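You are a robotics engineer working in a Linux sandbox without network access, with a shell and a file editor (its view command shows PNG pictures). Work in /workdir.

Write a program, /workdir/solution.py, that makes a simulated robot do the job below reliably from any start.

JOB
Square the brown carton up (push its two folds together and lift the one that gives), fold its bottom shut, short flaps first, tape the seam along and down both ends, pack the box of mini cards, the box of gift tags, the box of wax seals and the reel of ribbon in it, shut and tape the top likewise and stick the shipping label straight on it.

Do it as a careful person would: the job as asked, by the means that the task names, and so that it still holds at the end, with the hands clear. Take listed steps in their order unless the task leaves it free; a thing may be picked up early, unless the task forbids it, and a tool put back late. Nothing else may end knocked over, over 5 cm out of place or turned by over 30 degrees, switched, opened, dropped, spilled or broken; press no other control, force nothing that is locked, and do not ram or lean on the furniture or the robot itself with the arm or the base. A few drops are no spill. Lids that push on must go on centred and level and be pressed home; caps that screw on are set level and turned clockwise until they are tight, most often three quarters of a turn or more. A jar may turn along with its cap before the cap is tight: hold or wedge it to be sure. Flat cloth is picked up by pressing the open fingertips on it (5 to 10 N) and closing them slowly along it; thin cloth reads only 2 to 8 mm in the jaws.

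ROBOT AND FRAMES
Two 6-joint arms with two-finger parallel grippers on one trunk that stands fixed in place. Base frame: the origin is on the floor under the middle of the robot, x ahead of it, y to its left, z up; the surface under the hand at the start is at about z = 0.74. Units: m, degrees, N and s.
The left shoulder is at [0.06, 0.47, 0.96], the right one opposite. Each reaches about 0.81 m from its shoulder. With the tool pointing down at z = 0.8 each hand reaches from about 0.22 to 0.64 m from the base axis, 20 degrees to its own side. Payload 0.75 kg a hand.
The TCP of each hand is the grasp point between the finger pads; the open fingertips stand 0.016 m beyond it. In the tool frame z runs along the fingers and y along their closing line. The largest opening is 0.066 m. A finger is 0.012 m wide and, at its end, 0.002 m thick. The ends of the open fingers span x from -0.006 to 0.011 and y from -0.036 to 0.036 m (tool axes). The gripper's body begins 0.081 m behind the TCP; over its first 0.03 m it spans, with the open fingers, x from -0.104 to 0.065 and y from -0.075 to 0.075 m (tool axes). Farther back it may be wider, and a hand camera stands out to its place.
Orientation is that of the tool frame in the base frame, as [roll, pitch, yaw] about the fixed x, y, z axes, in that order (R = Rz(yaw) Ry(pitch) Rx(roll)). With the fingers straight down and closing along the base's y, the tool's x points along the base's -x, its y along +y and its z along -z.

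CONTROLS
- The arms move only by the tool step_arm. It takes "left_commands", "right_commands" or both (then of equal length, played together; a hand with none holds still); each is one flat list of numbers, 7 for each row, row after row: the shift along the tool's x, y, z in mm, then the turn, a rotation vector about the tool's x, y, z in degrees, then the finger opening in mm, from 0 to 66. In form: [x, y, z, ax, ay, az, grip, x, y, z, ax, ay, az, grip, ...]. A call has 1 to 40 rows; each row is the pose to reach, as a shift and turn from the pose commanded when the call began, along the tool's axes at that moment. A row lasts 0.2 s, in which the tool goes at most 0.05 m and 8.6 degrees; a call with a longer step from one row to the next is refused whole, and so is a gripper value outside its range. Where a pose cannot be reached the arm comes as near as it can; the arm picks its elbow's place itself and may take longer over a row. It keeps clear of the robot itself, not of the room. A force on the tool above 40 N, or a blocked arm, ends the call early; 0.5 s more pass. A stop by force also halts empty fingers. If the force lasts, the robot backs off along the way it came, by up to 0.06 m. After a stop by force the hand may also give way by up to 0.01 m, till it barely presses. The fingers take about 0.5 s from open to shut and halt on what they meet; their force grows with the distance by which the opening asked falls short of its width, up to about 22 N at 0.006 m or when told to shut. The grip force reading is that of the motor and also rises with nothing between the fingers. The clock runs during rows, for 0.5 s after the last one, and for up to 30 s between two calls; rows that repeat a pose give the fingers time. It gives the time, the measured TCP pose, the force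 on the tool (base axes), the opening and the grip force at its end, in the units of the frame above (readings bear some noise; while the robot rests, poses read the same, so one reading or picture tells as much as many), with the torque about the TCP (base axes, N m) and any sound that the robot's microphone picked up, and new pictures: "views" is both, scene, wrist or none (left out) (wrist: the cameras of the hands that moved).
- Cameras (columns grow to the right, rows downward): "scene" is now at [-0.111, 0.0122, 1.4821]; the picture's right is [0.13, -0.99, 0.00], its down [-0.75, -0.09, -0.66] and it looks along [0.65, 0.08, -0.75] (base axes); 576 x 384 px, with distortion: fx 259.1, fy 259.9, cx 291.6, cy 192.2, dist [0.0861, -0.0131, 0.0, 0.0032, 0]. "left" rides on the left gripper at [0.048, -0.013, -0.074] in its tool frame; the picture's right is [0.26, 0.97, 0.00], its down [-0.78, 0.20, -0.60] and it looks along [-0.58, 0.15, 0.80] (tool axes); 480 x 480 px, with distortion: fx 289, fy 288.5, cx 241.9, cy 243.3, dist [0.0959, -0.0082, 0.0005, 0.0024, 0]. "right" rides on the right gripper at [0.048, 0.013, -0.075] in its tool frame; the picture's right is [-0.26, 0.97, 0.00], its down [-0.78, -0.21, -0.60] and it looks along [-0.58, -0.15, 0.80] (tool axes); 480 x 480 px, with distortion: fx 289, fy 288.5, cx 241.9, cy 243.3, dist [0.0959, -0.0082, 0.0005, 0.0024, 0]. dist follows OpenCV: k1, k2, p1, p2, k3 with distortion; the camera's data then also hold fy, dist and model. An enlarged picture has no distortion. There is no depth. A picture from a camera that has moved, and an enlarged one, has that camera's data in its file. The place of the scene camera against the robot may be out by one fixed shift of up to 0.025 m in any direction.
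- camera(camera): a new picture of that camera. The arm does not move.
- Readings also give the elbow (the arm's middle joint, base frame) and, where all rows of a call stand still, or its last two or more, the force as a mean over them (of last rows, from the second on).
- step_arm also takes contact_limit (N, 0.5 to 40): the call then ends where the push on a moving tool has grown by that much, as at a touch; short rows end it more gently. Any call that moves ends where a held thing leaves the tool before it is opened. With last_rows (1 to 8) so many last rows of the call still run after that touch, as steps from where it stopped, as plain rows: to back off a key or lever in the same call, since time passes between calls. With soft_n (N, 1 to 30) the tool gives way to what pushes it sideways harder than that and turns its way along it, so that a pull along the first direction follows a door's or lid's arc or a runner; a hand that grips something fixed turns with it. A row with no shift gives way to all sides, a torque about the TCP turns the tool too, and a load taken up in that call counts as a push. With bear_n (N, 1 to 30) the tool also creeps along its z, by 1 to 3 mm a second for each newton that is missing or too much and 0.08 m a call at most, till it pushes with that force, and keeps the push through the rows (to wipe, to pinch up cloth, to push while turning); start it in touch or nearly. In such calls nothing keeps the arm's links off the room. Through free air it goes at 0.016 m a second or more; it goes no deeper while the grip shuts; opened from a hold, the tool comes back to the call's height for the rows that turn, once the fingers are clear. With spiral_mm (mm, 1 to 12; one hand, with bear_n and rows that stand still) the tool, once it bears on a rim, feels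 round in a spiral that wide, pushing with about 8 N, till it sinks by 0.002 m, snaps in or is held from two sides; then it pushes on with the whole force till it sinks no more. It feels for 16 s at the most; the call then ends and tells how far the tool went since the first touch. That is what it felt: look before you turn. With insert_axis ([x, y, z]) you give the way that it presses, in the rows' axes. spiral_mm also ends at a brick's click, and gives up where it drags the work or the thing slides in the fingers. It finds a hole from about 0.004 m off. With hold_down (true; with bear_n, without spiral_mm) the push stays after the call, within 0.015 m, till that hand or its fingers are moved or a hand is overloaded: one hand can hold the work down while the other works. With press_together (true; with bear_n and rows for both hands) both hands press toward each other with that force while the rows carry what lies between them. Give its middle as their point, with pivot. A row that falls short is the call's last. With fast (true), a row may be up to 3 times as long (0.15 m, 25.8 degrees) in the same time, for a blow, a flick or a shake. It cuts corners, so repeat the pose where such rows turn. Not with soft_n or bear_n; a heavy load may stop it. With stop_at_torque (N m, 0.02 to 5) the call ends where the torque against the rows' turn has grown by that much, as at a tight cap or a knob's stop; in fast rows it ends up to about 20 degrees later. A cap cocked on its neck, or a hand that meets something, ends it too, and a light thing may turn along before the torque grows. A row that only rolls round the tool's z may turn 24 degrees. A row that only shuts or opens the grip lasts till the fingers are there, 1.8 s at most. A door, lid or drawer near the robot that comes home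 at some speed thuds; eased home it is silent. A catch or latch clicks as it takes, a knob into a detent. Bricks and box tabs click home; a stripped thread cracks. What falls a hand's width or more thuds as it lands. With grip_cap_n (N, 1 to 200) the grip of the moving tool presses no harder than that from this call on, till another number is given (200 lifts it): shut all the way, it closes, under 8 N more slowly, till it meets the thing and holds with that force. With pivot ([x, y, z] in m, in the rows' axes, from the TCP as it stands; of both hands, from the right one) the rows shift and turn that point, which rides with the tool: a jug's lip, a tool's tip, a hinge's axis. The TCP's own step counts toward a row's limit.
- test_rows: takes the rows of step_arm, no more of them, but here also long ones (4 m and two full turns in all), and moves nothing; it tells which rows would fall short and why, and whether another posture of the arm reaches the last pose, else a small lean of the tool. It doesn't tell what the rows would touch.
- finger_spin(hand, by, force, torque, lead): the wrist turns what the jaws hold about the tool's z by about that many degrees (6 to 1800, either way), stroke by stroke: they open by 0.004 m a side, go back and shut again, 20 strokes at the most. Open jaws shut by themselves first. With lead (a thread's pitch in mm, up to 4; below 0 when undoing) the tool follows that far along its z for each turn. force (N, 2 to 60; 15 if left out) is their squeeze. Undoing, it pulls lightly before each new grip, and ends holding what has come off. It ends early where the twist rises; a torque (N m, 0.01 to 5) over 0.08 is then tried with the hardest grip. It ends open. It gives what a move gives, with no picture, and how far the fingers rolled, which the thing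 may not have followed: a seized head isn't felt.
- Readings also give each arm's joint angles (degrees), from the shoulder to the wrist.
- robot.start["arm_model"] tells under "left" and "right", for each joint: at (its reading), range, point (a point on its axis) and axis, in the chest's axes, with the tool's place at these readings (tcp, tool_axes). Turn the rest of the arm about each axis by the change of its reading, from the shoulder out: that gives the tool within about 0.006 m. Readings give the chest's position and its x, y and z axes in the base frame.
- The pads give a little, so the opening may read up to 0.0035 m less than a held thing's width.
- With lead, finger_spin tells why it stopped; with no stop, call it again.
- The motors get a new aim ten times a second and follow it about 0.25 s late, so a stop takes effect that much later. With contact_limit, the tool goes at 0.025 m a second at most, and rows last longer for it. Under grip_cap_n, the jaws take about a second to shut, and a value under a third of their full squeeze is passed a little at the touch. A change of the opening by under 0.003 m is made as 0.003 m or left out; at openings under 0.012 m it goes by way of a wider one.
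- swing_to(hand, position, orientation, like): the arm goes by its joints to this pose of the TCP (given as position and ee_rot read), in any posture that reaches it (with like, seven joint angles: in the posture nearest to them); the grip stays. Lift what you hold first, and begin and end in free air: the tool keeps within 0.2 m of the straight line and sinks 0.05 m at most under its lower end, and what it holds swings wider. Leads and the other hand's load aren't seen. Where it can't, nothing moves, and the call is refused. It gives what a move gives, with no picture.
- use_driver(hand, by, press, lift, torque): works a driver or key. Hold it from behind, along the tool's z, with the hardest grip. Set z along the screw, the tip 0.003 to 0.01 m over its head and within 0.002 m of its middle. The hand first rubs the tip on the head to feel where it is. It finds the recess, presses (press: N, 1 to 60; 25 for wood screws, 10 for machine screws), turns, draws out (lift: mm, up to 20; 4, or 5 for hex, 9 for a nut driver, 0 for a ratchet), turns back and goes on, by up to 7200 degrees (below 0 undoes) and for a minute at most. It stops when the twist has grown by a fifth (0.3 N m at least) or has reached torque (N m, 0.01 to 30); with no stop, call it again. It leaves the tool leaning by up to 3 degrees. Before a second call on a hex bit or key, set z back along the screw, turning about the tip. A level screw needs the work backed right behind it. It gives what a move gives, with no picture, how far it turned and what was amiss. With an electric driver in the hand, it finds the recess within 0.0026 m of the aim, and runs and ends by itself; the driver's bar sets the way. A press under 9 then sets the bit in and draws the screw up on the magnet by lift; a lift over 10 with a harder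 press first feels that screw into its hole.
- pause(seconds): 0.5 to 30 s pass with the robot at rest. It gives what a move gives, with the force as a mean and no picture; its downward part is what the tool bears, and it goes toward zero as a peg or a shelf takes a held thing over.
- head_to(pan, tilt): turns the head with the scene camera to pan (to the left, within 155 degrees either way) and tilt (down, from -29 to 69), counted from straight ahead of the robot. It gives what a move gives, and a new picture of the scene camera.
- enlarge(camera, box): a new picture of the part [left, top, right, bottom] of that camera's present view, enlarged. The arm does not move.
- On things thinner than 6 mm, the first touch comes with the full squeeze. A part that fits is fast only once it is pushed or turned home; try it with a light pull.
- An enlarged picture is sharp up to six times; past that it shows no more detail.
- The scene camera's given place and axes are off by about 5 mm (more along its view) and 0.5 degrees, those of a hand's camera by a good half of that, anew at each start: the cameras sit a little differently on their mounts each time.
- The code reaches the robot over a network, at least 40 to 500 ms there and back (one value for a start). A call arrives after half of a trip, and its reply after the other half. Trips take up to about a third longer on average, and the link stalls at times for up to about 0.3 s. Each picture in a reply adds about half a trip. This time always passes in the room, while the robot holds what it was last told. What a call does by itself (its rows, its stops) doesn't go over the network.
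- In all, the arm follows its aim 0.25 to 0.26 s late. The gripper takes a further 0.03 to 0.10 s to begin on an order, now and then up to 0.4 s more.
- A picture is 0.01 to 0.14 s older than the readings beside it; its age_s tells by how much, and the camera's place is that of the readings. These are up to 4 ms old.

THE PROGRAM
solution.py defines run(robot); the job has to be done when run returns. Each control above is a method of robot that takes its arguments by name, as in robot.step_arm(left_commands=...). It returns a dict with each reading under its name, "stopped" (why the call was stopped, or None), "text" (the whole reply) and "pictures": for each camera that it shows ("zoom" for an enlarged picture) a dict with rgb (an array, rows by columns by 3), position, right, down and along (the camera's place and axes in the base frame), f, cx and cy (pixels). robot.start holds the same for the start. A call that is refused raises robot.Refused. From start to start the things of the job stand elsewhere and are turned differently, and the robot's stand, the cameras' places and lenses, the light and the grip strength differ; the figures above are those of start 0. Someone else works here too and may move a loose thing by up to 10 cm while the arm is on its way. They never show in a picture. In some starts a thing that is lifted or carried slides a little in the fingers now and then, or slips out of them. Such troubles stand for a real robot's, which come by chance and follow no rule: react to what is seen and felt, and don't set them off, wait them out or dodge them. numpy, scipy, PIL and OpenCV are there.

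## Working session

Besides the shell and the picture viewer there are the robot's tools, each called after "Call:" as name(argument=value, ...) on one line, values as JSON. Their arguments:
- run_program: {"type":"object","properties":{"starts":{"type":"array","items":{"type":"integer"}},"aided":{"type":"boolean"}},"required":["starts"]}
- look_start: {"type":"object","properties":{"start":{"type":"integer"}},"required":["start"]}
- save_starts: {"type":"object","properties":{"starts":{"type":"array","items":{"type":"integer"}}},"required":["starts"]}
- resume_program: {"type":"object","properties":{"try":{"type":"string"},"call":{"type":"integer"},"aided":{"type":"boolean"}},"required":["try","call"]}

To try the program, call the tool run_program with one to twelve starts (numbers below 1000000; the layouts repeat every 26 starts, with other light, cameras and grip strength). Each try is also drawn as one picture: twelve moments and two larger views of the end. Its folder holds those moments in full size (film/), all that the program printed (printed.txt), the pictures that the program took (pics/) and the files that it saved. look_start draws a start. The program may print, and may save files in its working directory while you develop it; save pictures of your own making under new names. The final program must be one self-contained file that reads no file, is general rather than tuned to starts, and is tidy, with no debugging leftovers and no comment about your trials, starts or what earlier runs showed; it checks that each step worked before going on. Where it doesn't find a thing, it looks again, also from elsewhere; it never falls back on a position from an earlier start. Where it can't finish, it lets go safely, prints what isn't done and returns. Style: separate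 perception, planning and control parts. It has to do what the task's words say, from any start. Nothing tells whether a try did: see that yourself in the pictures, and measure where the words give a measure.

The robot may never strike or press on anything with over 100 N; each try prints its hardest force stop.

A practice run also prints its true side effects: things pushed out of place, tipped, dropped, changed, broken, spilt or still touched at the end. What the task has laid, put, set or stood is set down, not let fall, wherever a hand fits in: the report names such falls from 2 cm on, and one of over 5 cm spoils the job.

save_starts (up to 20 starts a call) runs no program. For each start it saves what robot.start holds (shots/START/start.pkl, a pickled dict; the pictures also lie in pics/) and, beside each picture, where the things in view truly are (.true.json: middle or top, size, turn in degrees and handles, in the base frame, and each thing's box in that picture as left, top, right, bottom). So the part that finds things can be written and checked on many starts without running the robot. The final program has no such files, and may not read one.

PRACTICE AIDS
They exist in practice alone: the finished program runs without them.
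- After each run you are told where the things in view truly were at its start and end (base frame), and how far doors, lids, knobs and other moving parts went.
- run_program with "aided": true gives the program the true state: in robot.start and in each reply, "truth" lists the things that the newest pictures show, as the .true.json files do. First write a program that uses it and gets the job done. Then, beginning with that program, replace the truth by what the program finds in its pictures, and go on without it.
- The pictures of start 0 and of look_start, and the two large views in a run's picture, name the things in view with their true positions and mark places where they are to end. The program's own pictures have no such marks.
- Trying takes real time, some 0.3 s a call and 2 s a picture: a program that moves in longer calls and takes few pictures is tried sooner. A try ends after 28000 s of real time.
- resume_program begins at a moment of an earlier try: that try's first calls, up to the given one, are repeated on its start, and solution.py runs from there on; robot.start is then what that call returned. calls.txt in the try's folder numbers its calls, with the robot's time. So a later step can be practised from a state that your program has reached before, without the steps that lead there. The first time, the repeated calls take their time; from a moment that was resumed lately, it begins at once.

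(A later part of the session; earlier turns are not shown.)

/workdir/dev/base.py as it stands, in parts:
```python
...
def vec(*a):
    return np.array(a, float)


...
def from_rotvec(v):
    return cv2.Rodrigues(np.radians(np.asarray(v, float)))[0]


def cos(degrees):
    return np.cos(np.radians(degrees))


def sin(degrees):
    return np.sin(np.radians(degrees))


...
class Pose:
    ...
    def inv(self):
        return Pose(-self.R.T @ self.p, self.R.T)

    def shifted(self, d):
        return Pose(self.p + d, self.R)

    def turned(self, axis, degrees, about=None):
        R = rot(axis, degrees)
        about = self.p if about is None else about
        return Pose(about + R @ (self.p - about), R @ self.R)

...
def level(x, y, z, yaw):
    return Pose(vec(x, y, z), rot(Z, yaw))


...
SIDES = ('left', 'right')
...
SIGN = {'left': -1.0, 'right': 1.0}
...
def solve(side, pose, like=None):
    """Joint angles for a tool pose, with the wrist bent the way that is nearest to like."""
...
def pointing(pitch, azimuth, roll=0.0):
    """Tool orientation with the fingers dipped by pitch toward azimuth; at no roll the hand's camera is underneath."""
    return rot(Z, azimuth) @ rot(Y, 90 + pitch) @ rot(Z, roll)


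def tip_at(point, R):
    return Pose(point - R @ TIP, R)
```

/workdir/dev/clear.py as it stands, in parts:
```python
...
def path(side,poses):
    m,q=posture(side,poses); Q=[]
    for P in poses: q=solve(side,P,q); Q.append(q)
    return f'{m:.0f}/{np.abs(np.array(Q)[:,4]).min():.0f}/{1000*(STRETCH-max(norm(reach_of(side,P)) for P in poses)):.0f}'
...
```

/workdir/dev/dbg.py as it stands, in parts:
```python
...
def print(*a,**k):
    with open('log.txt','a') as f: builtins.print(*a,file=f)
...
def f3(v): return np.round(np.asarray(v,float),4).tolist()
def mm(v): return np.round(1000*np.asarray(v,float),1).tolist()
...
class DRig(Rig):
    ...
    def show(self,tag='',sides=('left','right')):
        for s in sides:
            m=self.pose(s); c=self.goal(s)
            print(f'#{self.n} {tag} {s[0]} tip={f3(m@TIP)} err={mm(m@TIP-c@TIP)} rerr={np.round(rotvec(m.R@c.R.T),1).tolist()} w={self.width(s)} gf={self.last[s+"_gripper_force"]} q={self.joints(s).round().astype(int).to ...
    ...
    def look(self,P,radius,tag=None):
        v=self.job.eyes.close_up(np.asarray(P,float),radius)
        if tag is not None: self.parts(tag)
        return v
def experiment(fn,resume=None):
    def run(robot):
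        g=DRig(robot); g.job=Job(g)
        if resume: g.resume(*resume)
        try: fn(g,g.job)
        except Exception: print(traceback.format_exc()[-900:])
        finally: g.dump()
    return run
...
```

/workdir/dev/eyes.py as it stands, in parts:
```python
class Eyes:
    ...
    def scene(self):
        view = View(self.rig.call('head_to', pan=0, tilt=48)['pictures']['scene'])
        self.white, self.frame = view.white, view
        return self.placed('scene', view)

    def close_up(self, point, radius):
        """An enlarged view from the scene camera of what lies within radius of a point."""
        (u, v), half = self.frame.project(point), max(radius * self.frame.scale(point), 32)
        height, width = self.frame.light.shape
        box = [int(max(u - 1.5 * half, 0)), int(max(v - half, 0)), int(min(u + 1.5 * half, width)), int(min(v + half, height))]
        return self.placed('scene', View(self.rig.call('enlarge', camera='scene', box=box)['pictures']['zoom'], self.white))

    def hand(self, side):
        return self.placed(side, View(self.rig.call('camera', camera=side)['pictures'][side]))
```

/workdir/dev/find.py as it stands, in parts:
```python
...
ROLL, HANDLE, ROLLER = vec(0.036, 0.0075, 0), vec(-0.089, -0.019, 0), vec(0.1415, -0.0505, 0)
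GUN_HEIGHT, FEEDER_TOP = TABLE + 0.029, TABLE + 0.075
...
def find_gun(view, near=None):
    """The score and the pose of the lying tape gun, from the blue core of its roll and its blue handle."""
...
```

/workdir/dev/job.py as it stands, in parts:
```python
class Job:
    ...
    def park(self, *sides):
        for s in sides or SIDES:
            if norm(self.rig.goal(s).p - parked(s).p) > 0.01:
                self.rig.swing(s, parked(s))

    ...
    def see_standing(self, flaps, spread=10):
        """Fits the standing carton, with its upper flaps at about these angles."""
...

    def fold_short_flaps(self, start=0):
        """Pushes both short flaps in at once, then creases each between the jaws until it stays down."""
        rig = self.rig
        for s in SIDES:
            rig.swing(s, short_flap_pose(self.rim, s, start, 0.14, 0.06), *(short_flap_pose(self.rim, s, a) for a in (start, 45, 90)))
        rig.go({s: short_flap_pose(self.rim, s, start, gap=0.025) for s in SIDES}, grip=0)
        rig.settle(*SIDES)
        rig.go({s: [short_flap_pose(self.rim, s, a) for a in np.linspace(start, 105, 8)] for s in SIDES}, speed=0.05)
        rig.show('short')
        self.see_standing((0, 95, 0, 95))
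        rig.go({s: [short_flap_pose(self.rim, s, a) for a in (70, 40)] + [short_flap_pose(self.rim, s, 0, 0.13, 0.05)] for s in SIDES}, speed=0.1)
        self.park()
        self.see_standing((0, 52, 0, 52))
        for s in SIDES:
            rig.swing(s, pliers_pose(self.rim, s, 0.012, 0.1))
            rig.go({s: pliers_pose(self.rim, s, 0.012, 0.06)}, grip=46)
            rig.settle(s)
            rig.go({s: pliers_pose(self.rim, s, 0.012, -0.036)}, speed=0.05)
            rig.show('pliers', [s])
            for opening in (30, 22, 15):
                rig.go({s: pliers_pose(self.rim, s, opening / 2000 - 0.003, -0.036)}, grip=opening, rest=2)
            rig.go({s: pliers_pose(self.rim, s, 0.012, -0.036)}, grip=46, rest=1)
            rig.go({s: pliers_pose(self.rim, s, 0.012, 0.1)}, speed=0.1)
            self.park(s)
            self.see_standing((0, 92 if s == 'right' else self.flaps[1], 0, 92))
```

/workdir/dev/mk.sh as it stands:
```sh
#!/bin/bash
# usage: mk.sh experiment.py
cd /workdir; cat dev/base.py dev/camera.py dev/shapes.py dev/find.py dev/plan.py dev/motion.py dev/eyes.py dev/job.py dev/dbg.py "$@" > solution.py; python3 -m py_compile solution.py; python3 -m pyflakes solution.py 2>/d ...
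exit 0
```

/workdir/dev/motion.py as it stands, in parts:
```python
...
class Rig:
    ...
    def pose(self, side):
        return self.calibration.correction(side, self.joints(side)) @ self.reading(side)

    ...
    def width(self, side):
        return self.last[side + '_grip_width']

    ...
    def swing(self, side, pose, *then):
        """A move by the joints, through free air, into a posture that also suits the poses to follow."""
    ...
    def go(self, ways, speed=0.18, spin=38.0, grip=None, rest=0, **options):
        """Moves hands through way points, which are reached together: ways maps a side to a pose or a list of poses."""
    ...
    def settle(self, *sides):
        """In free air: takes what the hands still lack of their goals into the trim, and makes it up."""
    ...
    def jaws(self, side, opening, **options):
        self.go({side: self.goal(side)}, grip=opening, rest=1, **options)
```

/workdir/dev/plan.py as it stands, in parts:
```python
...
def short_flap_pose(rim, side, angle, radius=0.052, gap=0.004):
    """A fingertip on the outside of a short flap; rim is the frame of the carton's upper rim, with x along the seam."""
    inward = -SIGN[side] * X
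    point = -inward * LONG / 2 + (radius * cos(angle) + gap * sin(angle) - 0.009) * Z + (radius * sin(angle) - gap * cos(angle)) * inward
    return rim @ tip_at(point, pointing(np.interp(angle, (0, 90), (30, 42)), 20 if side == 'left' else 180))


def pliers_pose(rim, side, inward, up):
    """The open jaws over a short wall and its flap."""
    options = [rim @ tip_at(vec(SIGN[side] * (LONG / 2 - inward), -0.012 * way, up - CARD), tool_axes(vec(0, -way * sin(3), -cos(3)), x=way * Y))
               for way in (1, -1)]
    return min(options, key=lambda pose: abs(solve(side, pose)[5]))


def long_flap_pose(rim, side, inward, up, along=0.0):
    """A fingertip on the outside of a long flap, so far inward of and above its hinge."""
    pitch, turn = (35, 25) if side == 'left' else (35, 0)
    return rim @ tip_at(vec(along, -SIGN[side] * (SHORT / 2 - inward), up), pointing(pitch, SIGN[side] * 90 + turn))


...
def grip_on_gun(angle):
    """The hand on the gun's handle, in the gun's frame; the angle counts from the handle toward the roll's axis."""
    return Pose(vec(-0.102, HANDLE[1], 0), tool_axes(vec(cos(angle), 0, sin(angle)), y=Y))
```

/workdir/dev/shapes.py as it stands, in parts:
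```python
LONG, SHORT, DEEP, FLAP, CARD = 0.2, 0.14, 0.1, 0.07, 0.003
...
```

```bash
cd /workdir && cat >> dev/dbg.py <<'E'

def true_gun(g,guess):
    t=g.fresh['blue tape gun']; c=np.array(t['centre']); h=np.array(t['handles'][0]); tilt=t.get('tilt') or 0
    def f(x):
        R=from_rotvec(x)@guess.R
        return np.concatenate([(R@HANDLE-(h-c))/0.0005,[(np.degrees(np.arccos(np.clip(R[2,2],-1,1)))-tilt)/0.4],x/15])
    return Pose(c,from_rotvec(least_squares(f,np.zeros(3)).x)@guess.R)
def gun_note(g,tag,psi=55):
    T=g.pose('right')
    if 'blue tape gun' not in g.fresh: print(f'#{g.n}',tag,'gun not in view'); return
    G=true_gun(g,T@grip_on_gun(psi).inv()); M=G.inv()@T
    print(f'#{g.n}',tag,'tcp in gun',mm(M.p),'psi',round(np.degrees(np.arctan2(M.R[2,2],M.R[0,2])),1),'y',np.round(M.R[:,1],2).tolist(),'roller',f3(G@ROLLER),'w',g.width('right'))
    return G
E
python3 - <<'E'
p=open('/workdir/dev/plan.py').read()
p=p.replace("pointing(np.interp(angle, (0, 90), (30, 42)), 20 if side == 'left' else 180))","pointing(32, 90 + 90 * SIGN[side]))")
p+='''

def hold_pose(rim, along, across, up):
    """A left fingertip on the shut long flaps."""
    return rim @ tip_at(vec(along, across, up + CARD + 0.005), pointing(33, -65))


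def gun_lifted(gun, rise, pitch):
    """The hand on the handle of the lying gun, when that is raised about its nose by so many degrees."""
    nose = vec(ROLLER[0], HANDLE[1], -0.025)
    raised = Pose(np.zeros(3)).turned(Y, rise, nose)
    return gun @ Pose(raised @ grip_on_gun(0).p, pointing(pitch, 0))
'''
open('/workdir/dev/plan.py','w').write(p)
j=open('/workdir/dev/job.py').read()
a=j.index('    def fold_short_flaps')
j=j[:a]+'''    def fold_short_flaps(self, start=0):
        """Pushes both short flaps in at once, then creases each between the jaws until it stays down."""
        rig = self.rig
        for s in SIDES:
            rig.swing(s, short_flap_pose(self.rim, s, start, 0.14, 0.06), *(short_flap_pose(self.rim, s, a) for a in (start, 45, 90)))
        rig.go({s: short_flap_pose(self.rim, s, start, gap=0.025) for s in SIDES}, grip=0)
        rig.settle(*SIDES)
        rig.go({s: [short_flap_pose(self.rim, s, a) for a in np.linspace(start, 88, 7)] for s in SIDES}, speed=0.05)
        rig.show('short')
        rig.go({s: [short_flap_pose(self.rim, s, a) for a in (70, 40)] + [short_flap_pose(self.rim, s, 0, 0.13, 0.05)] for s in SIDES}, speed=0.1)
        self.park()
        self.see_standing((0, 48, 0, 48))
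        for s in SIDES:
            rig.swing(s, pliers_pose(self.rim, s, 0.1))
            rig.go({s: pliers_pose(self.rim, s, 0.06)}, grip=46)
            rig.settle(s)
            rig.go({s: pliers_pose(self.rim, s, -0.036)}, speed=0.05)
            rig.show('pliers', [s])
            for opening in (25, 15, 15, 46):
                rig.jaws(s, opening)
            rig.go({s: pliers_pose(self.rim, s, 0.1)}, speed=0.1)
            self.park(s)
            self.see_standing((0, 92 if s == 'right' else self.flaps[1], 0, 92))

    def fold_long_flaps(self, start=0):
        """Pushes both long flaps down, and leaves the left hand holding them across the seam."""
        rig, rim = self.rig, self.rim
        steps = ((0.012, 0.052), (0.03, 0.046), (0.04, 0.036), (0.043, 0.02), (0.043, 0.002))
        out = -0.06 * sin(-start) - 0.02
        for s in SIDES:
            rig.swing(s, long_flap_pose(rim, s, out - 0.03, 0.14), *(long_flap_pose(rim, s, *step) for step in steps))
        rig.go({s: long_flap_pose(rim, s, out, 0.052 * cos(start)) for s in SIDES}, grip=0)
        rig.settle(*SIDES)
        for step in steps:
            rig.go({s: long_flap_pose(rim, s, *step) for s in SIDES}, speed=0.05)
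            rig.show(str(step))
        rig.look(rim.p, 0.17, 'folded')
        rig.go({'left': [hold_pose(rim, 0.01, 0.027, 0.012), hold_pose(rim, 0.025, -0.008, 0.012), hold_pose(rim, 0.025, -0.008, -0.005)]}, speed=0.05)
        rig.go({'right': [long_flap_pose(rim, 'right', 0.04, 0.025), long_flap_pose(rim, 'right', -0.06, 0.1)]}, speed=0.1)
        self.park('right')
        rig.show('bridge', ['left']); rig.look(rim.p, 0.17, 'bridge')
'''
open('/workdir/dev/job.py','w').write(j)
p=open('/workdir/dev/plan.py').read()
p=p.replace("def pliers_pose(rim, side, inward, up):","def pliers_pose(rim, side, up):").replace("SIGN[side] * (LONG / 2 - inward), -0.012 * way","SIGN[side] * (LONG / 2 - 0.008), -0.012 * way")
open('/workdir/dev/plan.py','w').write(p)
E
cat > exp/a6.py <<'E'
def main(g,J):
    J.see_standing((0,0,0,0),4)
    J.fold_short_flaps()
    J.fold_long_flaps()
    s,gun=find_gun(J.eyes.scene()); print(s,gun,g.fresh['blue tape gun'])
    s,gun=find_gun(J.eyes.close_up(gun.p,0.2),gun.p); print(s,gun)
    P=gun_lifted(gun,0,75)
    g.swing('right',P.shifted(0.15*Z),P); g.go({'right':P.shifted(0.05*Z)},grip=44); g.settle('right'); J.eyes.hand('right')
    g.go({'right':P},speed=0.05); g.show('down',['right']); g.jaws('right',0); g.show('shut',['right'])
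    W=[gun_lifted(gun,a,75-0.3*a) for a in range(10,71,10)]
    g.go({'right':W+[W[-1].shifted(0.05*Z)]},speed=0.08); g.show('up',['right'])
    g.look(g.pose('right').p-0.1*Z,0.2); gun_note(g,'hang',10)
    p=vec(0.44,-0.26,1.08)
    for pitch in (30,10,35):
        g.go({'right':Pose(p,pointing(pitch,35))},spin=20); g.show('pitch',['right']); g.look(p-0.11*Z,0.17); gun_note(g,f'pitch {pitch}',45)
run=experiment(main,('058_start16',101))
E
dev/mk.sh exp/a6.py; cat > /tmp/t2.py <<'E'
exec(open('/workdir/dev/clear.py').read())
for gp in ((0.41,-0.32,0),(0.474,-0.416,10),(0.43,-0.5,10),(0.563,-0.315,7),(0.475,-0.35,27),(0.41,-0.46,-8)):
    gun=level(gp[0],gp[1],GUN_HEIGHT,gp[2])
    W=[gun_lifted(gun,a,75-0.3*a) for a in range(0,71,10)]
    print(gp,path('right',W),[solve('right',P).round().tolist() for P in W[::7]],W[-1].p)
for p in (vec(0.44,-0.26,1.08),vec(0.5,-0.3,1.08),vec(0.48,-0.2,1.1)):
  for az in (35,10,60): print(p,az,[solve('right',Pose(p,pointing(pitch,az))).round().tolist() for pitch in (54,30,10)])
E
python3 /tmp/t2.py
```

```text
(0.41, -0.32, 0) 33/13/211 [[34.0, 13.0, 145.0, -41.0, 13.0, 74.0], [23.0, 1.0, 112.0, -23.0, 36.0, 38.0]] [ 0.4917 -0.339   0.9814]
(0.474, -0.416, 10) 39/11/173 [[2.0, 16.0, 139.0, 11.0, 11.0, -19.0], [4.0, 8.0, 102.0, 6.0, 34.0, -10.0]] [ 0.5578 -0.4205  0.9814]
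(0.43, -0.5, 10) 32/11/210 [[-19.0, 12.0, 146.0, 40.0, 11.0, -67.0], [-9.0, 1.0, 112.0, 20.0, 34.0, -32.0]] [ 0.5138 -0.5045  0.9814]
(0.563, -0.315, 7) 42/23/77 [[18.0, 27.0, 116.0, -8.0, 23.0, 18.0], [16.0, 28.0, 73.0, -7.0, 44.0, 12.0]] [ 0.6464 -0.3239  0.9814]
(0.475, -0.35, 27) 44/15/157 [[7.0, 18.0, 134.0, 21.0, 15.0, -40.0], [13.0, 11.0, 98.0, 14.0, 36.0, -23.0]] [ 0.5564 -0.3298  0.9814]
(0.41, -0.46, -8) 24/4/236 [[4.0, 9.0, 154.0, -45.0, 4.0, 56.0], [-1.0, -4.0, 118.0, -8.0, 31.0, 13.0]] [ 0.4883 -0.4902  0.9814]
[ 0.44 -0.26  1.08] 35 [[27.0, -8.0, 102.0, 6.0, 50.0, -11.0], [25.0, -16.0, 122.0, 33.0, 16.0, -37.0], [24.0, -15.0, 135.0, 151.0, 23.0, -154.0]]
[ 0.44 -0.26  1.08] 10 [[36.0, -6.0, 101.0, -18.0, 54.0, 32.0], [41.0, -13.0, 120.0, -59.0, 31.0, 71.0], [43.0, -12.0, 132.0, -116.0, 37.0, 128.0]]
[ 0.44 -0.26  1.08] 60 [[19.0, -4.0, 98.0, 27.0, 60.0, -50.0], [12.0, -9.0, 116.0, 64.0, 46.0, -84.0], [8.0, -7.0, 127.0, 101.0, 52.0, -120.0]]
[ 0.5  -0.3   1.08] 35 [[17.0, -0.0, 94.0, 13.0, 53.0, -23.0], [13.0, -8.0, 114.0, 52.0, 24.0, -61.0], [12.0, -7.0, 127.0, 128.0, 30.0, -136.0]]
[ 0.5  -0.3   1.08] 10 [[25.0, -0.0, 94.0, -11.0, 52.0, 19.0], [27.0, -8.0, 115.0, -47.0, 21.0, 54.0], [29.0, -7.0, 127.0, -135.0, 27.0, 142.0]]
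[ 0.5  -0.3   1.08] 60 [[10.0, 5.0, 87.0, 30.0, 66.0, -57.0], [3.0, 1.0, 104.0, 64.0, 54.0, -87.0], [-0.0, 3.0, 115.0, 95.0, 59.0, -117.0]]
[ 0.48 -0.2   1.1 ] 35 [[32.0, 4.0, 84.0, 2.0, 55.0, -4.0], [32.0, -5.0, 107.0, 10.0, 18.0, -11.0], [31.0, -5.0, 121.0, 167.0, 16.0, -168.0]]
[ 0.48 -0.2   1.1 ] 10 [[39.0, 7.0, 81.0, -19.0, 61.0, 34.0], [44.0, -1.0, 103.0, -55.0, 36.0, 67.0], [46.0, -1.0, 116.0, -107.0, 37.0, 118.0]]
[ 0.48 -0.2   1.1 ] 60 [[25.0, 8.0, 80.0, 22.0, 63.0, -40.0], [20.0, 0.0, 101.0, 57.0, 42.0, -72.0], [17.0, 1.0, 114.0, 102.0, 43.0, -115.0]]
```

```bash
cd /workdir && wc -l dev/*.py exp/a6.py && cat dev/mk.sh
```

```text
  183 dev/base.py
   75 dev/camera.py
   48 dev/clear.py
  110 dev/dbg.py
   54 dev/dry.py
   26 dev/eyes.py
  179 dev/find.py
   72 dev/geo.py
  176 dev/job.py
   24 dev/mm.py
   15 dev/montage.py
  128 dev/motion.py
  111 dev/plan.py
  108 dev/shapes.py
   45 dev/tools.py
   16 exp/a6.py
 1370 total
#!/bin/bash
# usage: mk.sh experiment.py
cd /workdir; cat dev/base.py dev/camera.py dev/shapes.py dev/find.py dev/plan.py dev/motion.py dev/eyes.py dev/job.py dev/dbg.py "$@" > solution.py; python3 -m py_compile solution.py; python3 -m pyflakes solution.py 2>/dev/null | grep undefined
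exit 0
```

```bash
cd /workdir && cat dev/base.py dev/plan.py
```

```text
import itertools

import numpy as np
import cv2
from scipy.ndimage import map_coordinates
from scipy.optimize import least_squares
from scipy.spatial.transform import Rotation

X, Y, Z = np.eye(3)
TABLE = 0.74


class Trouble(Exception):
    """A step has not worked."""


def vec(*a):
    return np.array(a, float)


def unit(v):
    v = np.asarray(v, float)
    return v / np.linalg.norm(v)


def rot(axis, degrees):
    return from_rotvec(unit(axis) * degrees)


def rotvec(R):
    return np.degrees(Rotation.from_matrix(R).as_rotvec())


def from_rotvec(v):
    return cv2.Rodrigues(np.radians(np.asarray(v, float)))[0]


def cos(degrees):
    return np.cos(np.radians(degrees))


def sin(degrees):
    return np.sin(np.radians(degrees))


def norm(v):
    return np.linalg.norm(v, axis=-1)


def ramp(x, low, high):
    return np.clip((x - low) / (high - low), 0, 1)


def wrap(a, period=360.0):
    return (a + period / 2) % period - period / 2


def heading(degrees):
    return vec(cos(degrees), sin(degrees), 0)


def bearing(v):
    return np.degrees(np.arctan2(v[1], v[0]))


def tool_axes(z, x=None, y=None):
    """Tool orientation with the fingers along z and x (or y) as near as can be to the given way."""
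    z = unit(z)
    if x is not None:
        y = unit(np.cross(z, x))
    else:
        y = unit(y - z * (np.asarray(y) @ z))
    return np.column_stack([np.cross(y, z), y, z])


class Pose:
    def __init__(self, p, R=None):
        self.p = np.array(p, float)
        self.R = np.eye(3) if R is None else np.array(R, float)

    def __matmul__(self, other):
        if isinstance(other, Pose):
            return Pose(self.p + self.R @ other.p, self.R @ other.R)
        return self.p + np.asarray(other, float) @ self.R.T

    def inv(self):
        return Pose(-self.R.T @ self.p, self.R.T)

    def shifted(self, d):
        return Pose(self.p + d, self.R)

    def turned(self, axis, degrees, about=None):
        R = rot(axis, degrees)
        about = self.p if about is None else about
        return Pose(about + R @ (self.p - about), R @ self.R)

    def toward(self, other, s):
        return Pose(self.p + s * (other.p - self.p), self.R @ from_rotvec(s * rotvec(self.R.T @ other.R)))

    def __repr__(self):
        return 'P(%s z%s x%s)' % (np.round(self.p, 4), np.round(self.R[:, 2], 3), np.round(self.R[:, 0], 3))


def nudge(x):
    """The pose of a small shift (m) and turn (degrees), given as six numbers."""
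    return Pose(x[:3], from_rotvec(x[3:]))


def level(x, y, z, yaw):
    return Pose(vec(x, y, z), rot(Z, yaw))


def yaw_of(pose):
    return bearing(pose.R[:, 0])


SIDES = ('left', 'right')
SHOULDER = {'left': vec(0.06, 0.47, 0.9601), 'right': vec(0.06, -0.47, 0.9601)}
SIGN = {'left': -1.0, 'right': 1.0}
UPPER, UPPER_BEND, FORE, HAND, STRETCH = 0.3059, 11.3, 0.30, 0.1997, 0.598
LIMITS = np.array([[-175, 175], [-104, 70], [2, 178], [-175, 175], [-105, 126], [-175, 175]], float)
TIP, TIP_HALF = vec(0.0025, 0, 0.016), 0.0065


def chain(side, q):
    """The elbow, the wrist and the tool's pose for joint angles q (the six that move)."""
    s = SIGN[side]
    R1 = rot(Z, s * q[0])
    elbow = SHOULDER[side] + R1 @ rot(Y, q[1] + UPPER_BEND) @ (UPPER * Z)
    R3 = R1 @ rot(Y, q[1] + q[2])
    wrist = elbow + R3 @ (FORE * Z)
    R6 = R3 @ rot(Z, s * q[3]) @ rot(Y, q[4]) @ rot(Z, s * q[5])
    return elbow, wrist, Pose(wrist + HAND * R6[:, 2], R6)


def reach_of(side, pose):
    """From the shoulder to the wrist."""
    return pose.p - HAND * pose.R[:, 2] - SHOULDER[side]


def solve(side, pose, like=None):
    """Joint angles for a tool pose, with the wrist bent the way that is nearest to like."""
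    s, w = SIGN[side], reach_of(side, pose)
    d = np.clip(norm(w), 0.05, STRETCH)
    lean = np.degrees(np.arctan2(np.hypot(w[0], w[1]), w[2]) - np.arccos((UPPER ** 2 + d * d - FORE ** 2) / (2 * UPPER * d)))
    bend = 180 - np.degrees(np.arccos((UPPER ** 2 + FORE ** 2 - d * d) / (2 * UPPER * FORE)))
    q0, q1, q2 = s * bearing(w), lean - UPPER_BEND, bend + UPPER_BEND
    M = (rot(Z, s * q0) @ rot(Y, q1 + q2)).T @ pose.R
    q3, q5 = s * bearing(M[:2, 2]), s * bearing(vec(-M[2, 0], M[2, 1]))
    q4 = np.degrees(np.arccos(np.clip(M[2, 2], -1, 1)))
    if like is not None and abs(wrap(q3 - like[3])) > 90:
        q3, q4, q5 = wrap(q3 + 180), -q4, wrap(q5 + 180)
    return vec(q0, q1, q2, q3, q4, q5)


def posture(side, poses):
    """The better of the wrist's two ways through these poses: its slack and the first joint angles.

    Slack is degrees to the nearest joint limit, or as many half millimetres to full stretch."""
    ways = []
    for q in (np.zeros(6), vec(0, 0, 0, 180, 0, 0)):
        path = []
        for pose in poses:
            q = solve(side, pose, q)
            path.append(path[-1] + wrap(q - path[-1]) if path else q)
        ways.append((np.minimum(path - LIMITS[:, 0], LIMITS[:, 1] - path).min(0), path[0]))
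    margins, q = max(ways, key=lambda way: min(way[0][3:].min(), 40) - 0.01 * abs(way[1][3]))
    return min(margins.min(), min(2000 * (STRETCH - norm(reach_of(side, pose))) for pose in poses)), q


def slack(side, *poses):
    return posture(side, poses)[0]


def pointing(pitch, azimuth, roll=0.0):
    """Tool orientation with the fingers dipped by pitch toward azimuth; at no roll the hand's camera is underneath."""
    return rot(Z, azimuth) @ rot(Y, 90 + pitch) @ rot(Z, roll)


def tip_at(point, R):
    return Pose(point - R @ TIP, R)


HAND_CAMERA = {s: Pose(vec(0.048, 0.013 * SIGN[s], -0.074), tool_axes(vec(-0.58, -0.15 * SIGN[s], 0.8), x=vec(-0.26 * SIGN[s], 0.97, 0)))
               for s in SIDES}


def parked(side):
    return Pose(vec(0.25, -0.42 * SIGN[side], 1.1), pointing(90, 15 * SIGN[side]))


def toward(side, point):
    """The azimuth from an arm's shoulder to a point."""
    return bearing(point - SHOULDER[side])


def camera_on(side, point, R, distance):
    """The hand's pose, turned as R, from which its camera looks at a point."""
    return Pose(point - R @ (HAND_CAMERA[side] @ (distance * Z)), R)


def calibration_poses(side, middle, count=8):
    """Poses that look at the flat carton with the wrist's joints as different as can be."""
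    options = []
    distance = np.clip(norm(middle - SHOULDER[side]) - 0.38, 0.33, 0.44)
    for pitch, turn, roll in itertools.product((30, 50, 70, 90, 108), range(-60, 61, 20), range(-150, 151, 30)):
        pose = camera_on(side, middle, pointing(pitch, toward(side, middle) + turn, roll), distance)
        q = solve(side, pose)
        if (pose.R @ HAND_CAMERA[side].R)[2, 2] < -0.64 and pose.p[2] > 0.92 and pose.p[0] > 0.25 and abs(q[3]) < 100 \
                and q[4] > 15 and slack(side, pose) > 20:
            options.append((q[3:] * (1, 2, 0.6), pose))
    chosen = options[:1]
    while len(chosen) < min(count, len(options)):
        chosen.append(max(options, key=lambda o: min(norm(o[0] - c[0]) for c in chosen)))
    return [pose for _, pose in sorted(chosen, key=lambda c: c[0][2])]


SITE = vec(0.355, -0.04, -50.0)


def stop_pose(front, back, lift, pitch):
    """The left fingertips, by their lower edge, at the near fold of the lying carton; front is the frame of its front wall."""
    R = pointing(pitch, yaw_of(front))
    return tip_at(front @ vec(-LONG / 2 - 0.012 - back, 0, lift) - TIP_HALF * R[:, 0], R)


def lift_pose(front, angle, radius, lift=0.0):
    """The right fingertips on the wall that rises."""
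    point = vec(LONG / 2 + radius * cos(angle) + 0.006, 0, radius * sin(angle) + 0.003 + lift)
    return tip_at(front @ point, pointing(66, yaw_of(front) + 180))


def flap_pinch(carton, back, bend):
    """The left hand on the back bottom flap, which it bends outward."""
    hinge = carton @ Pose(vec(-0.015, -SHORT / 2 - CARD / 2, -DEEP / 2), rot(X, -bend))
    R = tool_axes(vec(sin(32), 0, cos(32)), x=Z)
    return hinge @ Pose(-0.057 * Z - back * R[:, 2], R)


def standing_up(start, site):
    """The carton's poses from lying to hanging upside down a little above the site."""
    end = Pose(vec(*site[:2], TABLE + DEEP / 2 + FLAP), rot(Z, site[2]) @ rot(X, 180))
    poses = []
    for t in np.linspace(0, 1, 11):
        pose = Pose(start.p + t * (end.p - start.p), rot(Z, t * wrap(site[2] - yaw_of(start))) @ start.R @ rot(X, -90 * t))
        pose.p[2] = TABLE + 0.073 * cos(90 * t) + 0.1205 * sin(90 * t) + 0.04 * min(1, 4 * t)
        poses.append(pose)
    return poses


def short_flap_pose(rim, side, angle, radius=0.052, gap=0.004):
    """A fingertip on the outside of a short flap; rim is the frame of the carton's upper rim, with x along the seam."""
    inward = -SIGN[side] * X
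    point = -inward * LONG / 2 + (radius * cos(angle) + gap * sin(angle) - 0.009) * Z + (radius * sin(angle) - gap * cos(angle)) * inward
    return rim @ tip_at(point, pointing(32, 90 + 90 * SIGN[side]))


def pliers_pose(rim, side, up):
    """The open jaws over a short wall and its flap."""
    options = [rim @ tip_at(vec(SIGN[side] * (LONG / 2 - 0.008), -0.012 * way, up - CARD), tool_axes(vec(0, -way * sin(3), -cos(3)), x=way * Y))
               for way in (1, -1)]
    return min(options, key=lambda pose: abs(solve(side, pose)[5]))


def long_flap_pose(rim, side, inward, up, along=0.0):
    """A fingertip on the outside of a long flap, so far inward of and above its hinge."""
    pitch, turn = (35, 25) if side == 'left' else (35, 0)
    return rim @ tip_at(vec(along, -SIGN[side] * (SHORT / 2 - inward), up), pointing(pitch, SIGN[side] * 90 + turn))


def gun_pose(rim, along, up, lean):
    """The tape gun with its roller's axle at this place over the seam, and its handle leaning ahead."""
    x = -(cos(lean) * Z + sin(lean) * X)
    R = np.column_stack([x, np.cross(Y, x), Y])
    return rim @ Pose(vec(along, 0, up + CARD) - R @ ROLLER, R)


def grip_on_gun(angle):
    """The hand on the gun's handle, in the gun's frame; the angle counts from the handle toward the roll's axis."""
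    return Pose(vec(-0.102, HANDLE[1], 0), tool_axes(vec(cos(angle), 0, sin(angle)), y=Y))




def hold_pose(rim, along, across, up):
    """A left fingertip on the shut long flaps."""
    return rim @ tip_at(vec(along, across, up + CARD + 0.005), pointing(33, -65))


def gun_lifted(gun, rise, pitch):
    """The hand on the handle of the lying gun, when that is raised about its nose by so many degrees."""
    nose = vec(ROLLER[0], HANDLE[1], -0.025)
    raised = Pose(np.zeros(3)).turned(Y, rise, nose)
    return gun @ Pose(raised @ grip_on_gun(0).p, pointing(pitch, 0))
```

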